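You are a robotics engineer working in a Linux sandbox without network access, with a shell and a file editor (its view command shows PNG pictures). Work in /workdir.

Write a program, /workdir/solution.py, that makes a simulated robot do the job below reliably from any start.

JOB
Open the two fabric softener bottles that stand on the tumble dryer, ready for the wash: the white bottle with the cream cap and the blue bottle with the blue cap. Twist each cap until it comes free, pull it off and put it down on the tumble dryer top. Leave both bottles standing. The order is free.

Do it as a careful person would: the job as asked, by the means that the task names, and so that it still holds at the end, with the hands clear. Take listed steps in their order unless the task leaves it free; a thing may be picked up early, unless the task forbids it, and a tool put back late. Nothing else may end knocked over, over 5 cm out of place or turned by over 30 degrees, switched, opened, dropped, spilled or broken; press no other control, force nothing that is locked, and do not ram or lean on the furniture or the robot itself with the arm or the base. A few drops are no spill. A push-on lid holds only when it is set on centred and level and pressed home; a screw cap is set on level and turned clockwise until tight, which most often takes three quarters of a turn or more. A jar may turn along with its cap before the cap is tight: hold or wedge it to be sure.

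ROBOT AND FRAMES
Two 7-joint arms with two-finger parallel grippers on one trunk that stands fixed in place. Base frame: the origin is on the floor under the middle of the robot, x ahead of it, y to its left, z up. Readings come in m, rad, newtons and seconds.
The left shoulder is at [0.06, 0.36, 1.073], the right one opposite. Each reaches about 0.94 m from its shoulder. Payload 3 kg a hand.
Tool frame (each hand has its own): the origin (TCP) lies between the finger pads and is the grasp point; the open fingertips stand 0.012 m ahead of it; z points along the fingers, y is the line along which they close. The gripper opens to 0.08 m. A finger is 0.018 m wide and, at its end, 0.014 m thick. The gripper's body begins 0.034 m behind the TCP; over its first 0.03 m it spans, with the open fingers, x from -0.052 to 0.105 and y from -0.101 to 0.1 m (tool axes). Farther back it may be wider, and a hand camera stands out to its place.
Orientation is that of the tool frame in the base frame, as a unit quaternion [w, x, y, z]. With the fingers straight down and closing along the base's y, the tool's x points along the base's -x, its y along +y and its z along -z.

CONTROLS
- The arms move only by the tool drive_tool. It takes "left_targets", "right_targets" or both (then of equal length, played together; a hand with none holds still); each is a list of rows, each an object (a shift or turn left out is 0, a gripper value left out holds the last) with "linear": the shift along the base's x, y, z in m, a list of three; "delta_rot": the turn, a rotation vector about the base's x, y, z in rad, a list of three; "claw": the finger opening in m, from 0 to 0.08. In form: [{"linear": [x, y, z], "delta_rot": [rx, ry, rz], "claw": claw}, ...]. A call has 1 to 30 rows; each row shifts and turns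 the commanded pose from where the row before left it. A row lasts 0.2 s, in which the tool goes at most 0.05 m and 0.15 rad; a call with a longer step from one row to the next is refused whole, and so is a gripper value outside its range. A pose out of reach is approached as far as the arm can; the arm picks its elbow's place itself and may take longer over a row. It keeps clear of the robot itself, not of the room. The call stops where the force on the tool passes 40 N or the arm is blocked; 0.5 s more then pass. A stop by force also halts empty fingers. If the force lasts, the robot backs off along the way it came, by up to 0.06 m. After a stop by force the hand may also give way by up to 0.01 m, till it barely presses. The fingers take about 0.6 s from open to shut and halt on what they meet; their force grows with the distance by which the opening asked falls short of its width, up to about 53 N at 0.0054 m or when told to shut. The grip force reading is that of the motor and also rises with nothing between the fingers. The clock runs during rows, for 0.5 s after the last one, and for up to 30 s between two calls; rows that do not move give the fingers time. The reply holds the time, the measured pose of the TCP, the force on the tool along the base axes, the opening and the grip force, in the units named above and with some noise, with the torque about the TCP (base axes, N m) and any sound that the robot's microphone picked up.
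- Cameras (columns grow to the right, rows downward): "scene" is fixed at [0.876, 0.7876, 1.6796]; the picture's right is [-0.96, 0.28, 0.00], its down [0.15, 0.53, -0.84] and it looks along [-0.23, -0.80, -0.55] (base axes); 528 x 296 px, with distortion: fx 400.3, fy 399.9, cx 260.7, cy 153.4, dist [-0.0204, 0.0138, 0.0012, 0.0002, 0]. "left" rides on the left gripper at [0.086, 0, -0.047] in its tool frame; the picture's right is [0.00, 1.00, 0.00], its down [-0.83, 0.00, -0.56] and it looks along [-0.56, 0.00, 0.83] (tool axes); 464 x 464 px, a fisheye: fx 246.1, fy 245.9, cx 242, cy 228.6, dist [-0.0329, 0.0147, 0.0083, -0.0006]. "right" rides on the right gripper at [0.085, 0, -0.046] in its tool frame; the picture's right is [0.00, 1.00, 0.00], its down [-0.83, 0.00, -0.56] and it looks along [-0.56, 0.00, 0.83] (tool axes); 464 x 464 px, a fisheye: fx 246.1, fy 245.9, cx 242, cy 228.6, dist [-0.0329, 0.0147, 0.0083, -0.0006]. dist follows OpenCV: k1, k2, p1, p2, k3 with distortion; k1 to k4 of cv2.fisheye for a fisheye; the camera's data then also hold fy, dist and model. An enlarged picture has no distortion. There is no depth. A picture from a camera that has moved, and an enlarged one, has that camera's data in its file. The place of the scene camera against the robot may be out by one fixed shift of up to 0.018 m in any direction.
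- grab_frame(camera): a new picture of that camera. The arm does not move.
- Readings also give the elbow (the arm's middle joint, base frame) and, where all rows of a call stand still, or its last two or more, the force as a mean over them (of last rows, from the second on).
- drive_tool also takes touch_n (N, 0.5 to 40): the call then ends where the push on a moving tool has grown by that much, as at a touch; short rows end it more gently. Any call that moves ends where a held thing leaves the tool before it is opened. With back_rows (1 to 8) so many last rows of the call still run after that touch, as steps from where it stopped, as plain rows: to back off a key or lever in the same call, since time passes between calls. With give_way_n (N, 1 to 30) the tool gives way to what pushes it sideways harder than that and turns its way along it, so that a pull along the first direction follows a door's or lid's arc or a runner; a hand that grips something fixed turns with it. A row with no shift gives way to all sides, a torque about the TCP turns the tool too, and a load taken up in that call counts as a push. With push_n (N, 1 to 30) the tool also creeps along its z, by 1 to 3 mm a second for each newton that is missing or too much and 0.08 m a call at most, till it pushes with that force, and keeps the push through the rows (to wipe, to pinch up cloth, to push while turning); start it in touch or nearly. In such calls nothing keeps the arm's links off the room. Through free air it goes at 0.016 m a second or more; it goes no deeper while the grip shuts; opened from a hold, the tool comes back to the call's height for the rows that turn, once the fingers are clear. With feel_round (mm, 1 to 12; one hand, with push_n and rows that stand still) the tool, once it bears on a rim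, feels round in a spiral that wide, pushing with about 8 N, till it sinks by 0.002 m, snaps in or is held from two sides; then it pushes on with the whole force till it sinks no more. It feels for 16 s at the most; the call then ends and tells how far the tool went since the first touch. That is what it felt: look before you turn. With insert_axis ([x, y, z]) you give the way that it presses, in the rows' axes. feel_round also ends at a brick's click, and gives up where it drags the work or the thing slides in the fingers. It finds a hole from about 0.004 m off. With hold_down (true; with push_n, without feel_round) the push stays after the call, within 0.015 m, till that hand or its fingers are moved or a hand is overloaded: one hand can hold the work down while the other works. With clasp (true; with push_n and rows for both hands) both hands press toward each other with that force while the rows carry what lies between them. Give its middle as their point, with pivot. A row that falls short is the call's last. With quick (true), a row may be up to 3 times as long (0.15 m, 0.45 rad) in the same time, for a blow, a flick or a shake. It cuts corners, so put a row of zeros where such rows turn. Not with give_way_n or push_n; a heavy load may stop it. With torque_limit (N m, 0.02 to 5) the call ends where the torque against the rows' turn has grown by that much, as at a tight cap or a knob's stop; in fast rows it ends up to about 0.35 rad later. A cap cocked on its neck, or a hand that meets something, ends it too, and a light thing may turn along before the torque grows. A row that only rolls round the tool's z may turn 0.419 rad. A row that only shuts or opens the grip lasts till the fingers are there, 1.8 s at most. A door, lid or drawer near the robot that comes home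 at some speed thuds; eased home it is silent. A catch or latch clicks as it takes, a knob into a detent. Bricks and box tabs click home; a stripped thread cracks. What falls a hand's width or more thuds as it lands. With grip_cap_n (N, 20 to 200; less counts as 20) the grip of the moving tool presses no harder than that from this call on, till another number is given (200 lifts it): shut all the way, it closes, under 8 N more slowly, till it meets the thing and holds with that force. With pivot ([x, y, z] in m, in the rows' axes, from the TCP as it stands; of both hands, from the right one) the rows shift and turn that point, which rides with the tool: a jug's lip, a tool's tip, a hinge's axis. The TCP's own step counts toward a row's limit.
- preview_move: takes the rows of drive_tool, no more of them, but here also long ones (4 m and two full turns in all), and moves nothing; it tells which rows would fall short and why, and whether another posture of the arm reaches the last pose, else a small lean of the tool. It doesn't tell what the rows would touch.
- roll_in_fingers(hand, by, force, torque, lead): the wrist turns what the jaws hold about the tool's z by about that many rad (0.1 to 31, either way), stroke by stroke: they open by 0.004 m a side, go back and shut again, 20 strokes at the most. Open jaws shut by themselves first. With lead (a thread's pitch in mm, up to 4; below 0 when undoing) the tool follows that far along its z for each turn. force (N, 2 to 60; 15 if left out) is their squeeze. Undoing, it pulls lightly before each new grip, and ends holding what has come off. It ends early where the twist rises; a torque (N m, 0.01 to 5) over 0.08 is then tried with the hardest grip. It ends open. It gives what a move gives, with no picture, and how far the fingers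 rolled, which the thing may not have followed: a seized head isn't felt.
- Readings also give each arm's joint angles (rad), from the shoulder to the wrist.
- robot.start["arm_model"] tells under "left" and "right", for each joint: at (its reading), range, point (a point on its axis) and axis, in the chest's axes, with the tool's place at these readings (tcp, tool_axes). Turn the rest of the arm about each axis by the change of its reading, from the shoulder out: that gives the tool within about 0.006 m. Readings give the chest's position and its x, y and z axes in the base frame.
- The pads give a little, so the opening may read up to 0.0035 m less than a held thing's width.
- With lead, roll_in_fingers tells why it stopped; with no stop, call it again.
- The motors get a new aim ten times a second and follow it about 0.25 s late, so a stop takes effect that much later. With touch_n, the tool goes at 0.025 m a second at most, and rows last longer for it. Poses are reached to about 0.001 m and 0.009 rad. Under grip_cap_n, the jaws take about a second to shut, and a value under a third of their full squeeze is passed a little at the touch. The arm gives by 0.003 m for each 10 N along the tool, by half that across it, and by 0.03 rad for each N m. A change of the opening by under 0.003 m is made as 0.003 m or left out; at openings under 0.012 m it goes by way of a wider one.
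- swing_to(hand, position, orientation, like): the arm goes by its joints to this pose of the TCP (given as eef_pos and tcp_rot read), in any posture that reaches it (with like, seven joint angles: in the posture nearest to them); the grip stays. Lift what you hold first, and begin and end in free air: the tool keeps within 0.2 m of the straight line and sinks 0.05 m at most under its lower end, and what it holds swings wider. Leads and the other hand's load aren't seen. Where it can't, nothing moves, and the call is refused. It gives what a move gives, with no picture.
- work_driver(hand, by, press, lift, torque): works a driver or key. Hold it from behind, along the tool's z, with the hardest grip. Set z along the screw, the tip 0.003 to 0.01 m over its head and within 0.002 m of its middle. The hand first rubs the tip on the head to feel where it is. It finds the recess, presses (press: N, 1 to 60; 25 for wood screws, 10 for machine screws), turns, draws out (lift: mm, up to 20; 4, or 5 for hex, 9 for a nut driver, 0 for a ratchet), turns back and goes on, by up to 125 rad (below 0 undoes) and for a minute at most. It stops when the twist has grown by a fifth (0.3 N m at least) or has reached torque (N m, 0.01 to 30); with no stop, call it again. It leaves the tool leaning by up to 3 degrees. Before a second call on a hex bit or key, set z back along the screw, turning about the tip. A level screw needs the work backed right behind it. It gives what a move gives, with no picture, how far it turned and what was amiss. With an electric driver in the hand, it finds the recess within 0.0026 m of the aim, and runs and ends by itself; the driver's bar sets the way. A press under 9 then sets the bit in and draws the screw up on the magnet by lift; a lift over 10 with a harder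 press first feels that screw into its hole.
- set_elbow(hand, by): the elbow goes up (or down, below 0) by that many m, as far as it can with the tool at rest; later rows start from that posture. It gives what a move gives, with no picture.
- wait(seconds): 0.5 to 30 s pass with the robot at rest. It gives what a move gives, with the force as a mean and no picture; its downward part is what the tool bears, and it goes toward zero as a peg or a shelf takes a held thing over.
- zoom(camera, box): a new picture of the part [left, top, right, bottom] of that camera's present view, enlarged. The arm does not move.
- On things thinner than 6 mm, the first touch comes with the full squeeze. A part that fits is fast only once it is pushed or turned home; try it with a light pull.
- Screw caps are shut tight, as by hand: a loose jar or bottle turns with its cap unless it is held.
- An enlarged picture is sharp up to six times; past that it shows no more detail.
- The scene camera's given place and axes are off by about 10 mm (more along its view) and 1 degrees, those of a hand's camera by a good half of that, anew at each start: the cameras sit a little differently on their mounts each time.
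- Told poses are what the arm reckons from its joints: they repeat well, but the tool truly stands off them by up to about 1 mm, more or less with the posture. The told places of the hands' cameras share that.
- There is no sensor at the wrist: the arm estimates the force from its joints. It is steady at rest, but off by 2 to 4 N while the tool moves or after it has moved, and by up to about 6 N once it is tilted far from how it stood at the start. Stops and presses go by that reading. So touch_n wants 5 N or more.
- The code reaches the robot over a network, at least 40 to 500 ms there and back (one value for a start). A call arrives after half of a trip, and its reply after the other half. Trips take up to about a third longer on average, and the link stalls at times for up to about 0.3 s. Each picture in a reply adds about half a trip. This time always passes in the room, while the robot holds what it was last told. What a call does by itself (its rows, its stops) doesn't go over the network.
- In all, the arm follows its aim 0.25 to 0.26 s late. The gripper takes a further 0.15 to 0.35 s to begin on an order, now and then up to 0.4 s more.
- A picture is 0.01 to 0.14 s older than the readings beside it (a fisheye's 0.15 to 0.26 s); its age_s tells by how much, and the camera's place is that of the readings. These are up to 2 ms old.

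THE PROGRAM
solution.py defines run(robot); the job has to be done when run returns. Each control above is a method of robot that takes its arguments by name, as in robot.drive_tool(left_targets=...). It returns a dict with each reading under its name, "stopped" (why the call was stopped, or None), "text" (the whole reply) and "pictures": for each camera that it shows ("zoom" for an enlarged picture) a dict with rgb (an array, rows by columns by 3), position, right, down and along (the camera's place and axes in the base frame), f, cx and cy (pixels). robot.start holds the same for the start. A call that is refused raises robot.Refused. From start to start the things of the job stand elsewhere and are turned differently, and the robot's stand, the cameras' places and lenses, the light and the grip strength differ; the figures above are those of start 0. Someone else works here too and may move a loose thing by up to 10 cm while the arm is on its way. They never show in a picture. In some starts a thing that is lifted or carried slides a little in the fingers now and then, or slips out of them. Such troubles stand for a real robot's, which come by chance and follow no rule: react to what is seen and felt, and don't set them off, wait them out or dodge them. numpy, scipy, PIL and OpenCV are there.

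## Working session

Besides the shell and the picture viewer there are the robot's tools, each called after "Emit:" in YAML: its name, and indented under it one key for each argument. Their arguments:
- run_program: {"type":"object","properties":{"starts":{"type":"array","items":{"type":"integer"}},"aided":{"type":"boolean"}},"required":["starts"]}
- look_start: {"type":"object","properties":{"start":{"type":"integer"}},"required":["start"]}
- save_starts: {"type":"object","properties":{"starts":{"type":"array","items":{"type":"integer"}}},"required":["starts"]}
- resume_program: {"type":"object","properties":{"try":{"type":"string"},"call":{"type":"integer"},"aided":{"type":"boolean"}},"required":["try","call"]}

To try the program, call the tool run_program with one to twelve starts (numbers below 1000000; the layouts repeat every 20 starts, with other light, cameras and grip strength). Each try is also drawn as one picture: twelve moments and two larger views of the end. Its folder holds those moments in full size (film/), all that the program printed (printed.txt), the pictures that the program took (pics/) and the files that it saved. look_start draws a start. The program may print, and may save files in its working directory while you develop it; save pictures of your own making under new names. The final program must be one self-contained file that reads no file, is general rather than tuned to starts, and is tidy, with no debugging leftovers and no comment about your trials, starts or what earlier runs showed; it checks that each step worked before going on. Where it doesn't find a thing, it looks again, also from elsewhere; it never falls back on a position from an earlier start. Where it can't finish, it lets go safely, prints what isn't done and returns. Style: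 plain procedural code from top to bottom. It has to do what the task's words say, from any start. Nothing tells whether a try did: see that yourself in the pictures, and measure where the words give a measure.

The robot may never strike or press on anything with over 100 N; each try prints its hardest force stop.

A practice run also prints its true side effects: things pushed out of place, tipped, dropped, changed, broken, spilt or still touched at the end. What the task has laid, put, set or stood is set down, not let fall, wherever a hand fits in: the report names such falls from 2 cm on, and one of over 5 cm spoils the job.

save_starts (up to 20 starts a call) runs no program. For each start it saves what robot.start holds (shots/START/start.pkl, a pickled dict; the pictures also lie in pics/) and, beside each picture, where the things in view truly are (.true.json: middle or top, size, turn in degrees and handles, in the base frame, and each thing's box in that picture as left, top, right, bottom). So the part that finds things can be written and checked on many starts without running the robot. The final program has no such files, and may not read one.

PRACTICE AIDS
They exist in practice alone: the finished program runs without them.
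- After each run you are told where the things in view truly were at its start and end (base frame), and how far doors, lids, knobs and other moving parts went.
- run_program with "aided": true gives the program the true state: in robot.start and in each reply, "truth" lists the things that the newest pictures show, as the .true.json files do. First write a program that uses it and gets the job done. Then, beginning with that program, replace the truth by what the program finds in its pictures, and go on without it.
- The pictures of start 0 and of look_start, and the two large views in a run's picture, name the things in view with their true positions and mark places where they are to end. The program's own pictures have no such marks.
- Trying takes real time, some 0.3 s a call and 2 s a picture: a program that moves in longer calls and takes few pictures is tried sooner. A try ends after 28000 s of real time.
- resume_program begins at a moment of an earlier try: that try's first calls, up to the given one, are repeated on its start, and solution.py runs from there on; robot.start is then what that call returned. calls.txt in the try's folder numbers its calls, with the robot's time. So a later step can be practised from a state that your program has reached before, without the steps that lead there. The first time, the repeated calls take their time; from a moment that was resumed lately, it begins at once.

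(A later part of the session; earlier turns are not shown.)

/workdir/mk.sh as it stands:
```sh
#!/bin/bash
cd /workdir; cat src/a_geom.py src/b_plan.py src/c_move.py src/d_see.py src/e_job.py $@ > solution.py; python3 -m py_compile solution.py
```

```bash
cd /workdir && cat src/d_see.py
```

```text
# ---------------------------------------------------------------- seeing

def project(view, points):
    """Pixels of points in a hand camera's fisheye picture."""
    x, y, z = np.moveaxis((points - view["position"]) @ view["axes"].T, -1, 0)
    across = np.hypot(x, y) + 1e-9
    angle = np.arctan2(across, z)
    scale = angle * np.polyval([*view["dist"][3::-1], 1], angle ** 2) / across
    return np.stack([view["cx"] + view["f"] * x * scale, view["cy"] + view["fy"] * y * scale], -1)


def sample(layer, pixels, outside=0.0):
    """Values of a picture at a two-dimensional array of pixels."""
    return cv2.remap(layer, pixels.astype(np.float32), None, cv2.INTER_LINEAR, borderValue=(outside,) * 4)


def blur(layer, width):
    return cv2.GaussianBlur(layer.astype(np.float32), (0, 0), width)


def camera_of(picture, mount=np.zeros(6)):
    """A picture's camera, shifted and turned by the way it sits on its mount."""
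    axes = np.array([picture["right"], picture["down"], picture["along"]])
    return dict(picture, position=picture["position"] + mount[:3] @ axes,
                axes=Rotation.from_rotvec(mount[3:]).as_matrix() @ axes)


def find_mount(pictures, position, axes):
    """How a camera sits on its hand, from where it sees the open pads: the two spots that are dark in every picture."""
    grey = np.max([picture["rgb"].mean(2) for picture in pictures], 0)
    pads, seen = position + PAD_MIDDLES @ axes.T, []
    for u, v in project(camera_of(pictures[-1]), pads).astype(int):
        window = grey[v - 55:v + 55, u - 50:u + 50]
        dark = ndimage.binary_opening(window < np.percentile(window, [4, 50]) @ [0.55, 0.45], iterations=2)
        labels = ndimage.label(dark)[0]
        pad = labels == np.argmax(np.bincount(labels.ravel(), dark.ravel()))
        if not 900 < pad.sum() < 2100:
            return None
        seen.append(np.array(ndimage.center_of_mass(pad))[::-1] + [u - 50, v - 55])
    return least_squares(lambda mount: np.r_[(project(camera_of(pictures[-1], mount), pads) - seen).ravel() / 0.4,
                                             mount / MOUNT_PLAY], np.zeros(6), x_scale=MOUNT_PLAY).x


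def top_grid(world, height, step, border=0.0):
    """Points over the whole top, in rows along x."""
    x, y = (np.arange(-border, size + border + 1e-6, step) for size in (TOP_DEPTH, TOP_WIDTH))
    return np.stack(np.meshgrid(world["front"] + x, world["right"] + y, [world["height"] + height],
                                indexing="ij"), -1)[:, :, 0]


def develop(world, view):
    """Add layers to a view: colour against that of the top, the bottles' colours, and edges of any contrast."""
    rgb = blur(view["rgb"], 0.9) + 8
    top = sample(rgb, project(view, top_grid(world, 0, 0.015))).reshape(-1, 3)
    rgb /= np.median(top[top.sum(1) >= np.percentile(top.sum(1), 25)], 0) + 1
    colour = (np.log(blur(rgb, 0.8)) @ COLOUR_AXES).astype(np.float32)
    yellow, red = colour[..., 1], colour[..., 2]
    cream = np.clip((yellow - np.abs(red - 0.01) - 0.02) / 0.07, 0, 1) * np.clip((0.45 - yellow) / 0.1, 0, 1)
    gy, gx = np.gradient(rgb @ COLOUR_AXES * [1, 2, 1.5], axis=(0, 1))
    power = (gx ** 2 + gy ** 2).sum(2)
    edges = np.dstack([(gx ** 2 - gy ** 2).sum(2), 2 * (gx * gy).sum(2)])
    edges /= (blur(power, 3) + 2 * np.median(power) + 1e-5)[..., None]
    return dict(view, colour=colour, edges=edges, white=cream, blue=np.clip((-yellow - 0.35) / 0.25, 0, 1))


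def in_sight(view, pixels):
    """Whether pixels lie in the picture and clear of the hand itself."""
    u, v = np.moveaxis(pixels - [view["cx"], view["cy"]], -1, 0)
    inside = ((pixels > 1) & (pixels < np.array(view["rgb"].shape[1::-1]) - 2)).all(-1)
    return inside & (np.hypot(u, v) < 255) & (v < np.where(np.abs(u) > 65, 70, 150))


def hidden(world, view, points, bottles):
    """Whether one of these bottles stands between the camera and each point."""
    rays = points[:, None] + np.linspace(0, 1, 50)[:, None] ** 1.5 * (view["position"] - points)[:, None]
    blocked = np.zeros(len(points), bool)
    for bottle in bottles:
        x, y, z = np.moveaxis((rays - [*bottle["pose"][:2], world["height"]]) @ spin(bottle["pose"][2]), -1, 0)
        a, b, n = (np.interp(z, PROFILE[:, 0], PROFILE[:, k]) for k in (1, 2, 3))
        a, b = (np.where(z > CAP_FOOT, CAP_RADIUS, v) - 0.001 for v in (a, b))
        high = (CAP_TOP if bottle["capped"] else PROFILE[-1, 0]) - 0.001
        blocked |= ((z > 0) & (z < high) & (np.abs(x / a) ** n + np.abs(y / b) ** n < 1)).any(1)
    return blocked


def past_bottles(world, view, caps=True):
    """A layer that is 1 where the picture shows neither the hand, nor a bottle, nor (if asked) a loose cap."""
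    rows, columns = view["rgb"].shape[:2]
    layer = in_sight(view, np.dstack(np.meshgrid(np.arange(columns), np.arange(rows)))).astype(np.uint8)
    for bottle in world["bottles"]:
        rings = placed(bottle_surface(bottle["capped"]), bottle["pose"], world["height"])
        parts = [rings[k:k + 4] for k in range(0, len(rings) - 1, 3)]
        for part in parts + ([cap_surface(bottle["cap_at"])] if caps and bottle["cap_at"] is not None else []):
            cv2.fillConvexPoly(layer, cv2.convexHull(project(view, part.reshape(-1, 3)).astype(np.int32)), 0)
    return cv2.erode(layer, np.ones((11, 11), np.uint8)).astype(np.float32)


def outline(world, view, bottle, others):
    """Points on the visible outline of a bottle, and their pieces of it as outward normals in the picture."""
    rings = bottle_surface(bottle["capped"], around=48)
    rings[rings[..., 2] >= CAP_FOOT, 2] += THREAD_PITCH * bottle["turned"] / (2 * np.pi)
    rings = placed(np.concatenate([rings[:1] * [0.5, 0.5, 1], rings]), bottle["pose"], world["height"])
    pixels = project(view, rings)
    up, around = np.diff(pixels, axis=0), np.roll(pixels, -1, 1) - pixels
    a, b = up + np.roll(up, -1, 1), around[1:] + around[:-1]
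    facing = (a[..., 0] * b[..., 1] > a[..., 1] * b[..., 0]).astype(int)
    sides, rims = facing - np.roll(facing, 1, 1), -np.diff(facing, axis=0)
    points = np.vstack([(rings[1:] + rings[:-1])[sides != 0], (rings + np.roll(rings, -1, 1))[1:-1][rims != 0]]) / 2
    pieces = np.vstack([(sides[..., None] * up)[sides != 0], (rims[..., None] * around[1:-1])[rims != 0]])
    seen = in_sight(view, project(view, points)) & ~hidden(world, view, points, [bottle] + others)
    return points[seen], pieces[seen, ::-1] * [1, -1]


def match(world, view, bottle, others, shifts, softness=0.0):
    """How well the picture shows the bottle's outline, for each shift of it over the top, and the outline's length."""
    key = bottle["name"], softness
    if key not in view:
        gy, gx = np.gradient(blur(view[bottle["name"]], 1.5))
        view[key] = blur(np.dstack([view["edges"], -8 * gx, -8 * gy]), softness + 0.3)
    points, normals = outline(world, view, bottle, others)
    if len(points) < 10:
        return np.zeros(len(shifts)), 0.0
    on_cap = points[:, 2] > world["height"] + CAP_FOOT
    normals *= np.where(on_cap, 2.5, 1.0)[:, None]
    length, coloured = np.hypot(*normals.T) + 1e-9, on_cap | (bottle["name"] == "blue")
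    weights = np.c_[(normals[:, 0] ** 2 - normals[:, 1] ** 2) / length, 2 * normals.prod(1) / length,
                    normals * coloured[:, None]]
    found = sample(view[key], project(view, points + np.c_[shifts, 0 * shifts[:, 0]][:, None]))
    return (found * weights).sum((1, 2)), length.sum()


def square(reach, step):
    marks = np.arange(-reach, reach + 1e-9, step)
    return np.stack(np.meshgrid(marks, marks), -1).reshape(-1, 2)


def fit_bottle(world, views, bottle, others, reach, yaws):
    """The pose near the bottle's present one that suits the views best, and how clearly they show it."""
    places = []
    for view in views:
        shifts = square(reach, 0.002)
        scores = match(world, view, bottle, others, shifts, 2.0)[0]
        places.append(bottle["pose"][:2] + shifts[np.argmax(scores)])
    shifts, yaws = square(0.0035, 0.0007), bottle["pose"][2] + yaws
    tables = [[match(world, view, dict(bottle, pose=np.r_[place, yaw]), others, shifts) for yaw in yaws]
              for view, place in zip(views, places)]
    lengths = np.array([[length for _, length in table] for table in tables])
    scores = np.array([[scores for scores, _ in table] for table in tables])
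    merit = (scores.max(2) - 0.3 * lengths).sum(0)
    k = np.argmax(ndimage.gaussian_filter1d(merit, 0.7, mode="nearest"))
    places = np.array(places) + shifts[scores[:, k].argmax(1)]
    weights = np.maximum(scores[:, k].max(1), 1.0) ** 2
    return np.r_[weights @ places / weights.sum(), yaws[k]], scores[:, k].max(1).sum() / (lengths[:, k].sum() + 20)


def find_top(world, views):
    """Shift the top to where the views show its bright rectangle; gives how clearly they do."""
    step, border = 0.004, 0.22
    grid, slopes = top_grid(world, 0, step, border), np.zeros(1)
    for view in views:
        pixels = project(view, grid)
        light = blur(sample(view["colour"][..., 0], pixels), 1.0)
        slopes = slopes + np.clip(np.gradient(light), -0.04, 0.04) * in_sight(view, pixels) / (0.04 * len(views))
    rim = np.zeros((2, round((TOP_DEPTH + 2 * RIM) / step) + 1, round((TOP_WIDTH + 2 * RIM) / step) + 1), np.float32)
    rim[0, 0], rim[0, -1], rim[1, :, 0], rim[1, :, -1] = 1, -1, 1, -1
    fits = sum(cv2.matchTemplate(slope.astype(np.float32), side, cv2.TM_CCORR) for slope, side in zip(slopes, rim))
    fits = blur(fits, 1.0) / np.abs(rim).sum()
    world["front"], world["right"] = grid[np.unravel_index(np.argmax(fits), fits.shape)][:2] + RIM
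    return fits.max()


def peaks(scores, count):
    """The indices of the highest local maxima."""
    found = np.argwhere(scores == ndimage.maximum_filter(scores, 11))
    return [tuple(index) for index in found[np.argsort(-scores[tuple(found.T)])[:count]]]


def spots(layer):
    """What stands out in a layer of 4 mm cells at the size of a cap."""
    return blur(layer, 3) - blur(layer, 8)


def find_bottle(world, views, bottle, others):
    """Search the whole top for a capped bottle; gives its pose and how clearly the views show it."""
    heights = (0.25,) if bottle["name"] == "white" else (0.255, 0.22, 0.17)
    layers = [sample(view[bottle["name"]], project(view, top_grid(world, height, 0.004, 0.02)))
              for view in views for height in heights]
    grid, found = top_grid(world, 0, 0.004, 0.02), []
    for index in peaks(spots(np.mean(layers, 0)), 3):
        guess = dict(bottle, pose=np.r_[grid[index][:2], 0.0])
        found.append(fit_bottle(world, views, guess, others, 0.016, np.arange(0, 180, 12) * DEG))
    guess = dict(bottle, pose=max(found, key=lambda fit: fit[1])[0])
    return fit_bottle(world, views, guess, others, 0.012, np.arange(-24, 25, 2) * DEG)


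def find_clutter(world, views):
    """Points in the coloured things on the top, and round the green soap jar wherever its white spout may be."""
    heights, step = np.arange(0.004, 0.135, 0.01), 0.008
    grid = top_grid(world, 0, step)
    cells = grid + heights[:, None, None, None] * UP
    bare, coloured = np.zeros(cells.shape[:3], int), np.zeros(cells.shape[:3], int)
    for view in views:
        vivid = np.hypot(view["colour"][..., 1] / 0.3, view["colour"][..., 2] / 0.16) > 1
        vivid = ndimage.binary_fill_holes(ndimage.binary_closing(vivid, np.ones((7, 7))))
        pixels = project(view, cells.reshape(-1, *grid.shape[1:]))
        layers = np.dstack([past_bottles(world, view), vivid, ndimage.binary_dilation(vivid, iterations=2)])
        seen, on, near = np.moveaxis(sample(layers.astype(np.float32), pixels).reshape(cells.shape) > 0.5, -1, 0)
        bare += seen & ~near
        coloured += seen & on
    solid = np.logical_and.accumulate((bare == 0) & (coloured > 0), 0)
    labels, count = ndimage.label(ndimage.binary_opening(solid[1], np.ones((2, 2))))
    points = [np.zeros((0, 3))]
    for k in range(1, count + 1):
        hull = cells[solid & (labels == k)]
        _, yellow, red = np.median([sample(view["colour"], project(view, hull[None]))[0] for view in views], (0, 1))
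        if red < min(-0.15, 2 * yellow):
            near = np.linalg.norm(grid[..., :2] - np.median(hull[:, :2], 0), axis=-1) < SPOUT_REACH
            points += [hull, grid[near] + SPOUT_HEIGHT * UP]
        else:
            lowest = [hull[np.unique(project(view, hull) // 7, axis=0, return_index=True)[1], 2] for view in views]
            points.append(hull[hull[:, 2] < np.percentile(np.concatenate(lowest), 88) + 0.025])
    return np.vstack(points)


def find_cap(world, views, bottle, heights):
    """Search the top for a bottle's loose cap at these heights; gives its middle and how much it stands out."""
    masks, best = [past_bottles(world, view, caps=False) for view in views], (None, 0.0)
    for height in heights:
        grid = top_grid(world, height, 0.004, 0.03)
        layers = [sample(np.dstack([view[bottle["name"]] * mask, mask]), project(view, grid))
                  for view, mask in zip(views, masks)]
        colour, seen = np.moveaxis(np.sum(layers, 0), -1, 0)
        scores = spots((colour / (seen + 0.2 * len(views) ** 0.5)) ** 2)
        if bottle["cap_at"] is not None:
            scores *= np.interp(np.linalg.norm(grid - bottle["cap_at"], axis=-1), [0.03, 0.08], [1.0, 0.4])
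        if scores.max() > best[1]:
            best = grid[peaks(scores, 1)[0]], scores.max()
    return best


def picture_from(world, hand):
    return world["robot"].grab_frame(camera=hand)["pictures"][hand]


def view_from(world, hand):
    return develop(world, camera_of(picture_from(world, hand), world["mounts"][hand]))


def look_round(world, shift):
    """Pictures of the top from three places for each hand."""
    views = []
    for hand in HANDS:
        pictures = []
        for pose in (REST_POSE, *np.add(SURVEY_POSES, shift)):
            travel(world, hand, station_posture(world, hand, *pose))
            pictures.append(picture_from(world, hand))
        if world["mounts"].get(hand) is None:
            world["mounts"][hand] = find_mount([world["robot"].start["pictures"][hand]] + pictures,
                                               *tool_pose(world, hand))
        if world["mounts"][hand] is None:
            raise Trouble(f"the {hand} camera does not show its finger pads")
        views += [camera_of(picture, world["mounts"][hand]) for picture in pictures]
        retire(world, hand)
    return views


def is_home(bottle):
    off = bottle["pose"] - bottle["home"]
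    return np.hypot(*off[:2]) < HOME_SHIFT and abs(off[2] + DRIFT) < HOME_TURN


def locate(world, views, name):
    """Find a bottle, or find it again: where it stands, and whether its cap is on."""
    others = [bottle for bottle in world["bottles"] if bottle["name"] != name]
    known = [bottle for bottle in world["bottles"] if bottle["name"] == name]
    bottle = known[0] if known else {"name": name, "turned": 0.0, "loose": False, "cap_at": None, "cap_down": False,
                                     "handled": False, "setbacks": 0}
    capped, (pose, clearness) = True, find_bottle(world, views, dict(bottle, capped=True), others)
    if bottle["loose"]:
        bare = fit_bottle(world, views, dict(bottle, capped=False), others, 0.03, np.arange(-32, 33, 4) * DEG)
        if clearness < max(0.85 * bare[1], CLEAR):
            capped, (pose, clearness) = False, bare
    if clearness < (CLEAR if capped else FAINT):
        raise Trouble(f"the {name} bottle is not seen standing on the dryer")
    if known:
        off = np.r_[pose[:2] - bottle["pose"][:2], wrap(pose[2] - bottle["pose"][2], np.pi)]
        if np.hypot(*off[:2]) > MOVED and not bottle["handled"] and is_home(bottle):
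            bottle["home"] = bottle["home"] + off
        bottle.update(pose=bottle["pose"] + off, capped=capped, handled=False)
    else:
        world["bottles"].append(dict(bottle, pose=pose, home=pose, capped=capped))


def survey(world, shift):
    """Look the whole top over: its rim, the bottles, loose caps and what else lies there."""
    cameras = look_round(world, shift)
    if not world["bottles"] and find_top(world, [develop(world, view) for view in cameras]) < 0.3:
        raise Trouble("the dryer's top is not seen")
    views = [develop(world, view) for view in cameras]
    for name in NAMES:
        locate(world, views, name)
    for bottle in world["bottles"]:
        middle, contrast = (None, 0.0) if bottle["capped"] else find_cap(world, views, bottle, CAP_LEVELS)
        bottle["cap_at"] = middle if contrast > CAP_CONTRAST else None
    world["clutter"] = find_clutter(world, views)
    for bottle in world["bottles"]:
        middle = bottle["cap_at"]
        bottle["cap_down"] = (middle is not None and middle[2] < world["height"] + 0.04
                              and edge_room(world, middle) > -RIM
                              and (np.linalg.norm((world["clutter"] - middle)[:, :2], axis=1) > 0.015).all())


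def look_at(world, hand, bottle, reach=0.02, turn=12, clear=CLEAR):
    """Check with one hand's camera that a bottle is where it should be, and correct its pose."""
    others = [other for other in world["bottles"] if other is not bottle]
    pose, clearness = fit_bottle(world, [view_from(world, hand)], bottle, others, reach,
                                 np.arange(-turn, turn + 1, 2) * DEG)
    off = pose - bottle["pose"]
    if clearness < clear or np.hypot(*off[:2]) > MOVED:
        raise Trouble(f"the {bottle['name']} bottle is not where it was")
    bottle.update(pose=bottle["pose"] + off * [1, 1, 0.5], handled=False)
```

```bash
cd /workdir && cat src/b_plan.py
```

```text
# ---------------------------------------------------------------- planning

def things(world, without=None):
    """Search tree of all that stands on the top, but for one bottle."""
    parts = [world["clutter"], [[0.0, 0.0, -1.0]]]
    for bottle in world["bottles"]:
        if bottle is not without:
            parts.append(placed(bottle_surface(bottle["capped"]).reshape(-1, 3), bottle["pose"], world["height"]))
        if bottle["cap_at"] is not None:
            parts.append(cap_surface(bottle["cap_at"]))
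    return cKDTree(np.vstack(parts))


def room_for(world, tree, centres, radii, other_arm=None):
    """The least gap that each set of balls leaves to the things, the furniture and the other arm."""
    x, z = centres[..., 0] - world["front"], centres[..., 2] - world["height"]
    gap = np.minimum(tree.query(centres, distance_upper_bound=0.12)[0], 0.12)
    gap = np.minimum(gap, np.hypot(np.maximum(-PANEL_DEPTH - x, 0), np.maximum(z, 0)))
    gap = np.minimum(gap, np.hypot(np.maximum(SHELF_SETBACK - x, 0), np.maximum(SHELF_HEIGHT - z, 0)))
    if other_arm is not None:
        apart = np.linalg.norm(centres[..., None, :] - other_arm, axis=-1) - BALL_RADII
        gap = np.minimum(gap, apart.min(-1) - ARM_GAP)
    return (gap - radii).min(-1)


def edge_room(world, places):
    """How far places lie inside the rim of the top."""
    x, y = places[..., 0] - world["front"], places[..., 1] - world["right"]
    return np.minimum.reduce([x, y, TOP_DEPTH - x, TOP_WIDTH - y])


def follow(world, tree, hand, positions, axes, seeds, margin, other_arm=None, balls=slice(None)):
    """Track candidate tool paths; gives the indices of those that work, their gaps and joint angles."""
    arm = world["arms"][hand]
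    to_flange = positions - 0.21 * axes[..., 2] - arm["point"][0]
    along = (to_flange * axes[..., 2]).sum(-1)
    across = np.sqrt(np.maximum((to_flange ** 2).sum(-1) - along ** 2, 0))
    keep = np.flatnonzero((np.hypot(along, across - 0.088) < 0.718).all(1))
    gaps = room_for(world, tree, hand_balls(positions[keep], axes[keep])[..., balls, :], HAND_BALLS[balls, 3])
    keep = keep[gaps.min(1) > margin]
    q, gap, track = seeds[keep], np.full(len(keep), 1.0), np.zeros((len(positions), positions.shape[1], 7))
    for k in range(positions.shape[1]):
        if not len(keep):
            break
        q, reached = inverse(arm, positions[keep, k], axes[keep, k], q, 14 if k else 30)
        gap = np.minimum(gap, room_for(world, tree, arm_balls(arm, q)[:, balls], BALL_RADII[balls], other_arm))
        good = reached & (gap > margin)
        if k:
            good &= np.abs(q - track[keep, k - 1]).max(1) < 1.1
        keep, q, gap = keep[good], q[good], gap[good]
        track[keep, k] = q
    return keep, gap, track[keep]


def bearing(world, hand, place):
    offset = np.asarray(place)[..., :2] - world["arms"][hand]["point"][0, :2]
    return np.arctan2(offset[..., 1], offset[..., 0])


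def way_in(world, position, axes, back, farthest):
    """The two poses before a grip: overhead, and backed off along the fingers."""
    along, level = axes[..., 2], world["height"] + TRAVEL_HEIGHT
    rise = (level - position[..., 2:]) / np.maximum(-along[..., 2:], 0.01)
    over = position - np.clip(rise, back, farthest) * along
    over[..., 2] = np.maximum(over[..., 2], level)
    return over, position - back * along


def risk(world, hand, track, gap):
    """A cost for narrow gaps and for postures near a joint's end or near full stretch."""
    limits = world["arms"][hand]["range"]
    spare = np.minimum(track - limits[:, 0], limits[:, 1] - track).min((1, 2))
    stretch = np.maximum(0.95 - track[:, :, 3].min(1), 0)
    return 25 * np.maximum(0.03 - gap, 0) + 1.5 * np.maximum(0.3 - spare, 0) + stretch


def in_steps(route, shift, turn):
    """The poses of a route, no farther apart than that."""
    stops = [route[0]]
    for a, b in zip(route, route[1:]):
        stops += list(np.linspace(a, b, int(max(np.hypot(*(b - a)[:2]) / shift, abs(b[2] - a[2]) / turn)) + 2)[1:])
    return np.array(stops)


def overhead_seeds(hand, aim, pitch, slew):
    """Rough postures for grips from above."""
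    seeds = np.tile([INWARD[hand] * aim, 0.6, 0.0, 1.3, 0.0, 0.0, 0.0], (len(pitch), 1))
    seeds[:, 5], seeds[:, 6] = np.maximum(pitch - 0.2, 0.45), np.maximum(-np.pi - slew, -3.5)
    return seeds


def cap_grips(world, bottle, route, margin, hands=HANDS, other_arm=None):
    """Grips on the cap that can take it along a route of bottle poses, the best first."""
    tree, stops, grips = things(world, bottle), in_steps(route, 0.05, 25 * DEG), []
    turns = stops[:, 2] - stops[0, 2]
    pitch, slew = (v.ravel() * DEG for v in np.meshgrid(PITCHES, np.arange(-200, 31, 10)))
    pitch, slew = (v[np.cos(slew) * np.cos(pitch) > -0.05] for v in (pitch, slew))
    for hand in hands:
        aim = bearing(world, hand, stops[0])
        heading = aim + INWARD[hand] * slew
        axes = tool_axes(heading[:, None] + turns, pitch[:, None])
        middle = np.c_[stops[:, :2], np.full(len(stops), world["height"] + GRIP_HEIGHT)] + 0 * axes[..., 0]
        (over, near), (last, off) = (way_in(world, middle[:, k], axes[:, k], *CAP_APPROACH) for k in (0, -1))
        positions = np.concatenate([np.stack([over, near], 1), middle, np.stack([off, last], 1)], 1)
        axes = axes[:, np.r_[0, 0, 0:len(stops), -1, -1]]
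        keep, gap, track = follow(world, tree, hand, positions, axes, overhead_seeds(hand, aim, pitch, slew),
                                  margin, other_arm)
        cost = risk(world, hand, track, gap) + 0.3 * np.abs(75 * DEG - pitch[keep]) + 0.02 * np.abs(slew[keep])
        grips += [{"hand": hand, "heading": heading[i], "pitch": pitch[i], "turn": turns[-1], "track": t, "cost": c}
                  for i, t, c in zip(keep, track, cost)]
    return sorted(grips, key=lambda grip: grip["cost"])


def stroke_grips(world, bottle, pose, margin, strokes, hands=HANDS, other_arm=None):
    """Grips for unscrewing at that pose, the best first; long strokes count for a little."""
    grips = []
    for stroke in np.multiply(strokes, DEG):
        if grips and grips[0]["cost"] < 0.2 / stroke:
            break
        found = cap_grips(world, bottle, [pose, pose + [0, 0, stroke]], margin, hands, other_arm)
        grips = sorted(grips + [dict(g, cost=g["cost"] + 0.2 / stroke) for g in found], key=lambda g: g["cost"])
    return grips


def floor_plan(world, bottle):
    """Over the top, the signed distance to the other things as seen from above."""
    points = things(world, bottle).data
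    taken = np.zeros((int(TOP_DEPTH / CELL) + 1, int(TOP_WIDTH / CELL) + 1), bool)
    cells = np.rint((points[edge_room(world, points) > 0, :2] - [world["front"], world["right"]]) / CELL).astype(int)
    taken[tuple(np.minimum(cells, np.array(taken.shape) - 1).T)] = True
    taken[-1] = True
    taken = ndimage.binary_fill_holes(taken | ndimage.binary_closing(taken, np.ones((3, 3))))
    return CELL * (ndimage.distance_transform_edt(~taken) - ndimage.distance_transform_edt(taken))


def bottle_room(world, floor, poses):
    """The gap round a bottle at each of these poses, or how safely it stands off the rim."""
    outline = np.vstack([bottle_surface(around=24)[2], np.zeros(3)])
    points = (outline @ np.swapaxes(spin(poses[:, 2]), 1, 2))[..., :2] + poses[:, None, :2]
    cells = np.moveaxis(points - [world["front"], world["right"]], -1, 0) / CELL
    gap = ndimage.map_coordinates(floor, cells, order=1, mode="nearest").min(1)
    return np.minimum(gap, edge_room(world, poses) - 0.025)


def explore(world, bottle, start):
    """The cheapest ways for a bottle from start to a lattice of poses all over the front of the top."""
    floor = floor_plan(world, bottle)
    lows = [world["front"] - start[0], world["right"] - start[1], -140 * DEG]
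    spans, steps = [0.42, TOP_WIDTH, 281 * DEG], [0.02, 0.02, 10 * DEG]
    marks = [s * np.arange(min(np.ceil(a / s), 0), max((a + b) / s, 1)) for a, b, s in zip(lows, spans, steps)]
    lattice = start + np.stack(np.meshgrid(*marks, indexing="ij"), -1)
    poses, index = lattice.reshape(-1, 3), np.arange(lattice.size // 3).reshape(lattice.shape[:3])
    gaps = bottle_room(world, floor, poses)
    toll = 1 + (np.maximum(0.025 - gaps, 0) / 0.008) ** 3
    links = [(index[1:], index[:-1], 0.02), (index[:, 1:], index[:, :-1], 0.02),
             (index[1:, 1:], index[:-1, :-1], 0.028), (index[1:, :-1], index[:-1, 1:], 0.028),
             (index[..., 1:], index[..., :-1], 0.008 + 0.02 * (lattice[..., 1:, 0] - world["front"]))]
    here, there, cost = (np.concatenate([v.ravel() for v in column]) for column in
                         zip(*[(a, b, length * (toll[a] + toll[b]) / 2) for a, b, length in links]))
    origin = np.argmin(np.abs(poses - start).sum(1))
    costs, before = dijkstra(csr_matrix((cost, (here, there)), shape=(len(poses),) * 2), directed=False,
                             indices=origin, return_predecessors=True)
    return {"floor": floor, "poses": poses, "gaps": gaps, "costs": costs, "before": before, "origin": origin}


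def route_to(world, ways, goal):
    """A route of few straight legs to the goal; None if it would get more cramped than at its ends."""
    miss = np.linalg.norm((ways["poses"] - goal) * [1, 1, 0.08], axis=1)
    node, nodes = np.argmin(np.where(miss < 0.02, ways["costs"] + 30 * miss, np.inf)), [goal]
    while node >= 0:
        nodes.append(ways["poses"][node])
        node = ways["before"][node]
    nodes = np.array(nodes[::-1])
    gaps = np.minimum(bottle_room(world, ways["floor"], nodes), 0.022)
    route, k = [nodes[0]], 0
    while k < len(nodes) - 1:
        for j in range(len(nodes) - 1, k, -1):
            gap = bottle_room(world, ways["floor"], in_steps(nodes[[k, j]], 0.01, 10 * DEG)).min()
            if gap > gaps[k:j + 1].min() - 0.002:
                break
        if gap < min(0.006, gaps[0] - 0.003, gaps[-1] - 0.003):
            return None
        route.append(nodes[j])
        k = j
    return np.array(route)


def plan_carry(world, bottle, route, margin, splits=2):
    """Legs (route, grip) that take a bottle along a route, with new grips on the way if one will not do."""
    grips = cap_grips(world, bottle, route, margin)
    if grips:
        return [(route, grips[0])]
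    if not splits or not all(cap_grips(world, bottle, route[[k]], margin) for k in (0, -1)):
        return None
    stops = in_steps(route, 0.03, 10 * DEG)
    effort = np.r_[0, np.cumsum(np.linalg.norm(np.diff(stops, axis=0), axis=1))]
    half = np.argmin(np.abs(effort - effort[-1] / 2))
    first = plan_carry(world, bottle, stops[:half + 1], margin, splits - 1)
    second = first and plan_carry(world, bottle, stops[half:], margin, splits - 1)
    return second and first + second


def hold_paths(world, poses):
    """Tool paths to the waist of bottles at these poses, along their yaw."""
    axes = tool_axes(poses[:, 2], 0.0)
    grip = poses * [1, 1, 0] + (world["height"] + HOLD_HEIGHT) * UP - HOLD_OFFSET * axes[:, :, 2]
    over, near = way_in(world, grip, axes, *HOLD_APPROACH)
    positions = np.stack([over, (2 * over + near) / 3, (over + 2 * near) / 3, near, grip], 1)
    return positions, np.repeat(axes[:, None], 5, 1)


def body_holds(world, bottle, poses, margin):
    """Holds on the body: the best one of each hand for each pose that has one."""
    tree, holds = things(world, bottle), {}
    for hand in HANDS:
        aim = bearing(world, hand, poses)
        slew = wrap(poses[:, 2] - aim - INWARD[hand] * 15 * DEG, np.pi)
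        usable = np.flatnonzero(np.abs(slew) < 50 * DEG)
        heading = (aim + INWARD[hand] * 15 * DEG + slew)[usable]
        positions, axes = hold_paths(world, np.c_[poses[usable, :2], heading])
        for posture in HOLD_POSTURES:
            seeds = np.tile(posture, (len(usable), 1))
            seeds[:, 0] += INWARD[hand] * aim[usable]
            keep, gap, track = follow(world, tree, hand, positions, axes, seeds, margin)
            for i, t, c in zip(keep, track, risk(world, hand, track, gap)):
                if (hand, i) not in holds or c < holds[hand, i]["cost"]:
                    holds[hand, i] = {"hand": hand, "pose": poses[usable[i]], "heading": heading[i],
                                      "track": t, "cost": c}
    return list(holds.values())


def twist_grips(world, bottle, pose, holder, q, margin):
    """Grips on the cap for the free hand, while the holder stands in posture q."""
    balls = arm_balls(world["arms"][holder], q[None])[0]
    return stroke_grips(world, bottle, pose, margin, LOOSENING_STROKES, [OTHER[holder]], balls)


def plan_station(world, bottle, margin):
    """Where to loosen the cap: a bottle pose with a hold on the body and a stroke for the other hand."""
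    ways = explore(world, bottle, bottle["pose"])
    x, away = ways["poses"][:, 0] - world["front"], np.hypot(*(ways["poses"] - bottle["pose"])[:, :2].T)
    costs = 1.5 * ways["costs"] + 0.25 + 15 * np.maximum(0.025 - ways["gaps"], 0)
    costs[ways["origin"]] = 0
    sparse = (np.rint((ways["poses"] - bottle["pose"])[:, :2] / 0.02).sum(1) % 2 == 0) | (away < 0.03)
    nodes = np.flatnonzero((costs == 0) | (sparse & (ways["gaps"] > margin) & (x < 0.3) & (costs < 1.2)))
    lookup, options = cKDTree(ways["poses"][nodes]), []
    for hold in body_holds(world, bottle, ways["poses"][nodes], margin):
        cost = hold["cost"] + costs[nodes[lookup.query(hold["pose"])[1]]]
        twister = OTHER[hold["hand"]]
        stretch = np.hypot(*(hold["pose"][:2] - world["arms"][twister]["point"][0, :2]))
        crowding = INWARD[twister] * (bearing(world, twister, hold["pose"]) - hold["heading"])
        options.append((cost + 4.0 * max(stretch - 0.72, 0) + 0.5 * max(0.35 - crowding, 0), cost, hold))
    best = None
    for guess, cost, hold in sorted(options, key=lambda option: option[0])[:40]:
        if best and guess + 0.2 > best["cost"]:
            break
        twists = twist_grips(world, bottle, hold["pose"], hold["hand"], hold["track"][-1], margin)
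        if not twists or (best and cost + twists[0]["cost"] > best["cost"]):
            continue
        route = route_to(world, ways, hold["pose"])
        if route is not None and (np.allclose(route[0], route[-1]) or plan_carry(world, bottle, route, margin)):
            best = {"hold": hold, "twist": twists[0], "cost": cost + twists[0]["cost"]}
    return best


def plan_parking(world, bottle, other, margin):
    """A place for the other bottle that leaves this one a good station, and that station."""
    ways, was, best = explore(world, other, other["pose"]), other["pose"], None
    poses = ways["poses"]
    nodes = np.flatnonzero((ways["gaps"] > 0.02) & (np.abs(poses[:, 2] - was[2]) < 35 * DEG) & (ways["costs"] < 0.7)
                           & (poses[:, 0] < max(world["front"] + 0.28, was[0])))
    lane = np.linspace(bottle["pose"][:2], [world["front"], 0.0], 20)
    merit = np.minimum(cKDTree(lane).query(poses[nodes, :2])[0], 0.22) - 0.12 * ways["costs"][nodes]
    for _ in range(5):
        if not len(nodes) or (best and best["cost"] < FAIR_COST):
            break
        pose = poses[nodes[np.argmax(merit)]]
        apart = np.hypot(*(poses[nodes, :2] - pose[:2]).T) > 0.09
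        nodes, merit = nodes[apart], merit[apart]
        route = route_to(world, ways, pose)
        if route is None or not plan_carry(world, other, route, margin):
            continue
        other["pose"] = pose
        station = plan_station(world, bottle, margin)
        other["pose"] = was
        if station and (best is None or station["cost"] < best["cost"]):
            best = dict(station, parking=pose)
    return best


def plan_cap_place(world, hand, pitch, q, margin):
    """Where and how a hand in posture q, with a cap taken at that pitch, can set it down."""
    tree = things(world)
    x, y = np.meshgrid(np.arange(0.05, 0.34, 0.025), np.arange(0.05, TOP_WIDTH - 0.049, 0.025))
    places = np.c_[x.ravel() + world["front"], y.ravel() + world["right"], np.full(x.size, world["height"] + 0.015)]
    places = places[tree.query(places)[0] > CAP_RADIUS + 0.025, :2]
    index, slew, tilt = (v.ravel() for v in np.meshgrid(
        np.arange(len(places)), np.array([-90, -60, -40, -20, 0, 15]) * DEG, np.array([0, 10, 20]) * DEG))
    index, slew, tilt = (v[(pitch + tilt < 65 * DEG) | (tilt == 0)] for v in (index, slew, tilt))
    heading = bearing(world, hand, places[index]) + INWARD[hand] * slew
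    axes = tool_axes(heading, pitch + tilt)
    down = np.c_[places[index], np.full(len(index), world["height"] + GRIP_HEIGHT - CAP_FOOT + 0.004)]
    over = down * [1, 1, 0] + (world["height"] + CAP_CARRY_HEIGHT) * UP
    start, start_axes = (v[0] for v in forward(world["arms"][hand], q[None])[:2])
    start[2] = over[0, 2] if len(over) else 0
    first = np.arctan2(start_axes[0, 1], -start_axes[1, 1])
    wound = INWARD[hand] * (-np.pi - q[6] - slew)
    swing = wrap(heading - first + wound) - wound
    share = np.array([0.0, 0.25, 0.5, 0.75])
    positions = np.concatenate([start + share[:, None] * (over - start)[:, None],
                                np.linspace(over, down, 6, axis=1)], 1)
    axes = np.concatenate([tool_axes(first + share * swing[:, None], pitch + share * tilt[:, None]),
                           np.repeat(axes[:, None], 6, 1)], 1)
    keep, gap, track = follow(world, tree, hand, positions, axes, np.tile(q, (len(index), 1)), margin,
                              balls=slice(2, None))
    if not len(keep):
        return None
    cost = (risk(world, hand, track, gap) + 3.0 * tilt[keep] + 0.05 * np.abs(swing[keep])
            + 0.5 * np.linalg.norm((down[keep] - start)[:, :2], axis=1)
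            + 6.0 * np.maximum(0.11 - edge_room(world, down[keep]), 0)
            + 0.5 * (tree.query(positions[keep, 1:4] * [1, 1, 0] + (world["height"] + 0.01) * UP)[0] < 0.03).mean(1))
    best = np.argmin(cost)
    return {"place": down[keep[best], :2], "swing": swing[keep[best]], "tilt": tilt[keep[best]],
            "track": track[best], "cost": cost[best]}


def plan_finish(world, bottle, pose, margin):
    """A grip that can run the cap off at that pose and then set it down."""
    was, tried, best = bottle["pose"], set(), None
    for grip in stroke_grips(world, bottle, pose, margin, STROKES):
        if (grip["hand"], grip["pitch"]) in tried or len(tried) > 3 or (best and grip["cost"] + 0.3 > best["cost"]):
            continue
        tried.add((grip["hand"], grip["pitch"]))
        bottle.update(pose=pose, capped=False)
        place = plan_cap_place(world, grip["hand"], grip["pitch"], grip["track"][-1], margin)
        bottle.update(pose=was, capped=True)
        if place and (best is None or grip["cost"] + place["cost"] < best["cost"]):
            best = dict(grip, cost=grip["cost"] + place["cost"], pose=pose, place=place)
    return best


def plan_end_pose(world, bottle, margin):
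    """Where the bottle is to end: at home, or a little nearer to a hand if that gives room for the strokes."""
    floor, best = floor_plan(world, bottle), None
    headings = [bearing(world, hand, bottle["home"]) + np.pi for hand in HANDS] + [2.0, -2.0]
    poses = bottle["home"] + np.array([[0, 0, 0]] + [[np.cos(h), np.sin(h), 0] for h in headings]) * END_SHIFT
    poses[:, 2] -= DRIFT
    gaps = bottle_room(world, floor, poses)
    for k, pose in enumerate(poses):
        finish = (k == 0 or gaps[k] > min(margin, gaps[0])) and plan_finish(world, bottle, pose, margin)
        if finish and (best is None or finish["cost"] + 0.15 < best["cost"]):
            best = finish
        if best and best["cost"] < 0.7:
            break
    return best


def plan_fetch(world, bottle, margin):
    """A grip from above on a loose cap that lies on something else than the bare top."""
    tree, middle, grips = things(world), bottle["cap_at"] + 0.003 * UP, []
    pitch, slew = (v.ravel() * DEG for v in np.meshgrid(PITCHES, np.arange(-120, 31, 15)))
    path = np.linspace(np.r_[middle[:2], world["height"] + TRAVEL_HEIGHT], middle, 7)
    for hand in HANDS:
        aim = bearing(world, hand, middle)
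        heading = aim + INWARD[hand] * slew
        axes = tool_axes(heading[:, None] + np.zeros(len(path)), pitch[:, None])
        keep, gap, track = follow(world, tree, hand, path + 0 * axes[..., 0], axes,
                                  overhead_seeds(hand, aim, pitch, slew), margin, balls=slice(2, None))
        cost = risk(world, hand, track, gap) + 0.3 * np.abs(75 * DEG - pitch[keep]) + 0.1 * np.abs(slew[keep])
        grips += [{"hand": hand, "heading": heading[i], "pitch": pitch[i], "track": t, "cost": c}
                  for i, t, c in zip(keep, track, cost)]
    for grip in sorted(grips, key=lambda grip: grip["cost"])[:6]:
        place = plan_cap_place(world, grip["hand"], grip["pitch"], grip["track"][0], margin)
        if place:
            return dict(grip, place=place)
    return None
```

```bash
cd /workdir && ./mk.sh src/z_dev.py && wc -l solution.py
```

```text
1397 solution.py
```

Emit:
run_program:
  starts: [0,10,17,18,19,8]

```text
start 0: the program ran to its end; ended at 443 s after 253 calls; force stops 0; side effects: none; picture: runs/016_start0/film.png
truly, at the start (base frame, m): fabric softener middle [0.696, -0.061, 0.981], turned -43.0 degrees; tumble dryer top top [0.855, 0.05, 0.85], turned -90.0 degrees; fabric softener middle [0.876, 0.043, 0.981], turned -132.0 degrees; lid middle [0.696, -0.061, 1.098], turned -43.0 degrees
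truly, at the end (base frame, m): fabric softener middle [0.694, -0.061, 0.981], turned -47.0 degrees; tumble dryer top top [0.855, 0.05, 0.85], turned -90.0 degrees; fabric softener middle [0.858, 0.057, 0.981], turned -135.0 degrees; penne box middle [0.428, -0.872, 1.235], turned -180.0 degrees
truly, parts that move: soap jar pump slides from 0 (shut) to 13 (open) mm: -0 at the start, -0 to -0 on the way, -0 at the end; tumble dryer program dial turns from 0 (shut) to 315 (open) degrees: -0 at the start, -0 to -0 on the way, -0 at the end; tumble dryer start button slides from 0 (shut) to 2 (open) mm: -0 at the start, -0 to -0 on the way, -0 at the end; tumble dryer power button slides from 0 (shut) to 2 (open) mm: -0 at the start, -0 to -0 on the way, -0 at the end; tumble dryer water tank slides from 0 (shut) to 200 (open) mm: 0 at the start, 0 to 0 on the way, 0 at the end
Both bottles stand open, and their caps lie on the dryer.
cpu 42 [303, 307]

start 10: the program ran to its end; ended at 405 s after 209 calls; force stops 0; side effects: none; picture: runs/016_start10/film.png
truly, at the start (base frame, m): fabric softener middle [0.674, -0.146, 0.981], turned 103.0 degrees; tumble dryer top top [0.905, 0.05, 0.85], turned -90.0 degrees; fabric softener middle [0.889, -0.058, 0.981], turned -90.0 degrees; lid middle [0.674, -0.146, 1.098], turned 103.0 degrees; lid middle [0.889, -0.058, 1.098], turned -90.0 degrees
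truly, at the end (base frame, m): fabric softener middle [0.675, -0.145, 0.981], turned 106.0 degrees; tumble dryer top top [0.905, 0.05, 0.85], turned -90.0 degrees; fabric softener middle [0.874, -0.045, 0.981], turned -84.0 degrees; penne box middle [0.478, -0.872, 1.235], turned -180.0 degrees
truly, parts that move: soap jar pump slides from 0 (shut) to 13 (open) mm: -0 at the start, -0 to -0 on the way, -0 at the end; tumble dryer program dial turns from 0 (shut) to 315 (open) degrees: -0 at the start, -0 to -0 on the way, -0 at the end; tumble dryer water tank slides from 0 (shut) to 200 (open) mm: 0 at the start, 0 to 0 on the way, 0 at the end; tumble dryer power button slides from 0 (shut) to 2 (open) mm: -0 at the start, -0 to -0 on the way, -0 at the end; tumble dryer start button slides from 0 (shut) to 2 (open) mm: -0 at the start, -0 to -0 on the way, -0 at the end
Both bottles stand open, and their caps lie on the dryer.
cpu 32 [304, 308]

start 17: the program ran to its end; ended at 502 s after 270 calls; force stops 0; side effects: none; picture: runs/016_start17/film.png
truly, at the start (base frame, m): fabric softener middle [0.863, -0.027, 0.981], turned -1.0 degrees; tumble dryer top top [0.855, 0.05, 0.85], turned -90.0 degrees; fabric softener middle [0.84, 0.1, 0.981], turned 0.0 degrees; lid middle [0.863, -0.027, 1.098], turned -1.0 degrees
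truly, at the end (base frame, m): fabric softener middle [0.834, -0.038, 0.981], turned 10.0 degrees; fabric softener middle [0.837, 0.093, 0.981], turned 3.0 degrees; penne box middle [0.428, -0.872, 1.235], turned -180.0 degrees
truly, parts that move: soap jar pump slides from 0 (shut) to 13 (open) mm: -0 at the start, -0 to -0 on the way, -0 at the end; tumble dryer program dial turns from 0 (shut) to 315 (open) degrees: -0 at the start, -0 to -0 on the way, -0 at the end; tumble dryer water tank slides from 0 (shut) to 200 (open) mm: 0 at the start, 0 to 0 on the way, 0 at the end; tap spout turns from 0 (shut) to 60 (open) degrees: 0 at the start, 0 to 0 on the way, 0 at the end; tumble dryer door turns from 0 (shut) to 130 (open) degrees: 0 at the start, 0 to 0 on the way, 0 at the end
Both bottles stand open, and their caps lie on the dryer.
cpu 61 [304, 299]

start 18: the program ran to its end; ended at 365 s after 207 calls; force stops 0; side effects: none; picture: runs/016_start18/film.png
truly, at the start (base frame, m): fabric softener middle [0.705, -0.083, 0.981], turned -152.0 degrees; tumble dryer top top [0.855, 0.0, 0.85], turned -90.0 degrees; fabric softener middle [0.624, 0.14, 0.981], turned -150.0 degrees; lid middle [0.624, 0.14, 1.098], turned -150.0 degrees; lid middle [0.705, -0.083, 1.098], turned -152.0 degrees; rolled socks middle [0.72, 0.02, 0.88], turned 0.0 degrees; hand towel middle [0.858, 0.191, 0.861], its own corners [[0.982, 0.106, 0.853], [0.985, 0.114, 0.859], [0.989, 0.122, 0.864], [0.971, 0.105, 0.868]], 26% lying open
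truly, at the end (base frame, m): fabric softener middle [0.707, -0.084, 0.981], turned -147.0 degrees; tumble dryer top top [0.855, 0.0, 0.85], turned -90.0 degrees; fabric softener middle [0.624, 0.144, 0.981], turned -157.0 degrees
truly, parts that move: soap jar pump slides from 0 (shut) to 13 (open) mm: -0 at the start, -0 to -0 on the way, -0 at the end; tumble dryer program dial turns from 0 (shut) to 315 (open) degrees: -0 at the start, -0 to -0 on the way, -0 at the end; tumble dryer water tank slides from 0 (shut) to 200 (open) mm: 0 at the start, 0 to 0 on the way, 0 at the end; washing machine start button slides from 0 (shut) to 2 (open) mm: -0 at the start, -0 to -0 on the way, -0 at the end; washing machine power button slides from 0 (shut) to 2 (open) mm: -0 at the start, -0 to -0 on the way, -0 at the end; tumble dryer door turns from 0 (shut) to 130 (open) degrees: 0 at the start, 0 to 0 on the way, 0 at the end
Both bottles stand open, and their caps lie on the dryer.
cpu 27 [308, 308]

start 19: the program ran to its end; ended at 367 s after 188 calls; force stops 0; side effects: none; picture: runs/016_start19/film.png
truly, at the start (base frame, m): fabric softener middle [0.82, -0.084, 0.981], turned 12.0 degrees; tumble dryer top top [0.855, 0.1, 0.85], turned -90.0 degrees; fabric softener middle [0.607, 0.097, 0.981], turned -66.0 degrees; lid middle [0.607, 0.097, 1.098], turned -66.0 degrees; lid middle [0.82, -0.084, 1.098], turned 12.0 degrees
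truly, at the end (base frame, m): fabric softener middle [0.822, -0.08, 0.981], turned 18.0 degrees; tumble dryer top top [0.855, 0.1, 0.85], turned -90.0 degrees; fabric softener middle [0.606, 0.098, 0.981], turned -66.0 degrees; penne box middle [0.428, -0.822, 1.235], turned -180.0 degrees; empty jar middle [0.448, -0.833, 1.515], turned 167.0 degrees; long rice box middle [0.287, -0.824, 1.225], turned -179.0 degrees
truly, parts that move: soap jar pump slides from 0 (shut) to 13 (open) mm: -0 at the start, -0 to -0 on the way, -0 at the end; tumble dryer program dial turns from 0 (shut) to 315 (open) degrees: -0 at the start, -0 to -0 on the way, -0 at the end; tumble dryer water tank slides from 0 (shut) to 200 (open) mm: 0 at the start, 0 to 0 on the way, 0 at the end
Both bottles stand open, and their caps lie on the dryer.
cpu 21 [307, 286]

start 8: the program ran to its end; ended at 463 s after 261 calls; force stops 0; side effects: none; picture: runs/016_start8/film.png
truly, at the start (base frame, m): fabric softener middle [0.661, -0.006, 0.981], turned -22.0 degrees; tumble dryer top top [0.855, 0.1, 0.85], turned -90.0 degrees; fabric softener middle [0.924, 0.102, 0.981], turned 4.0 degrees; lid middle [0.661, -0.006, 1.098], turned -22.0 degrees
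truly, at the end (base frame, m): fabric softener middle [0.664, 0.002, 0.981], turned -23.0 degrees; tumble dryer top top [0.855, 0.1, 0.85], turned -90.0 degrees; fabric softener middle [0.919, 0.132, 0.981], turned 13.0 degrees; penne box middle [0.428, -0.822, 1.235], turned -180.0 degrees; long rice box middle [0.287, -0.824, 1.225], turned -179.0 degrees
truly, parts that move: soap jar pump slides from 0 (shut) to 13 (open) mm: -0 at the start, -0 to -0 on the way, -0 at the end; tumble dryer program dial turns from 0 (shut) to 315 (open) degrees: -0 at the start, -0 to -0 on the way, -0 at the end; tumble dryer start button slides from 0 (shut) to 2 (open) mm: -0 at the start, -0 to -0 on the way, -0 at the end; tumble dryer power button slides from 0 (shut) to 2 (open) mm: -0 at the start, -0 to -0 on the way, -0 at the end; tumble dryer water tank slides from 0 (shut) to 200 (open) mm: 0 at the start, 0 to 0 on the way, 0 at the end
Both bottles stand open, and their caps lie on the dryer.
cpu 45 [299, 307]
```

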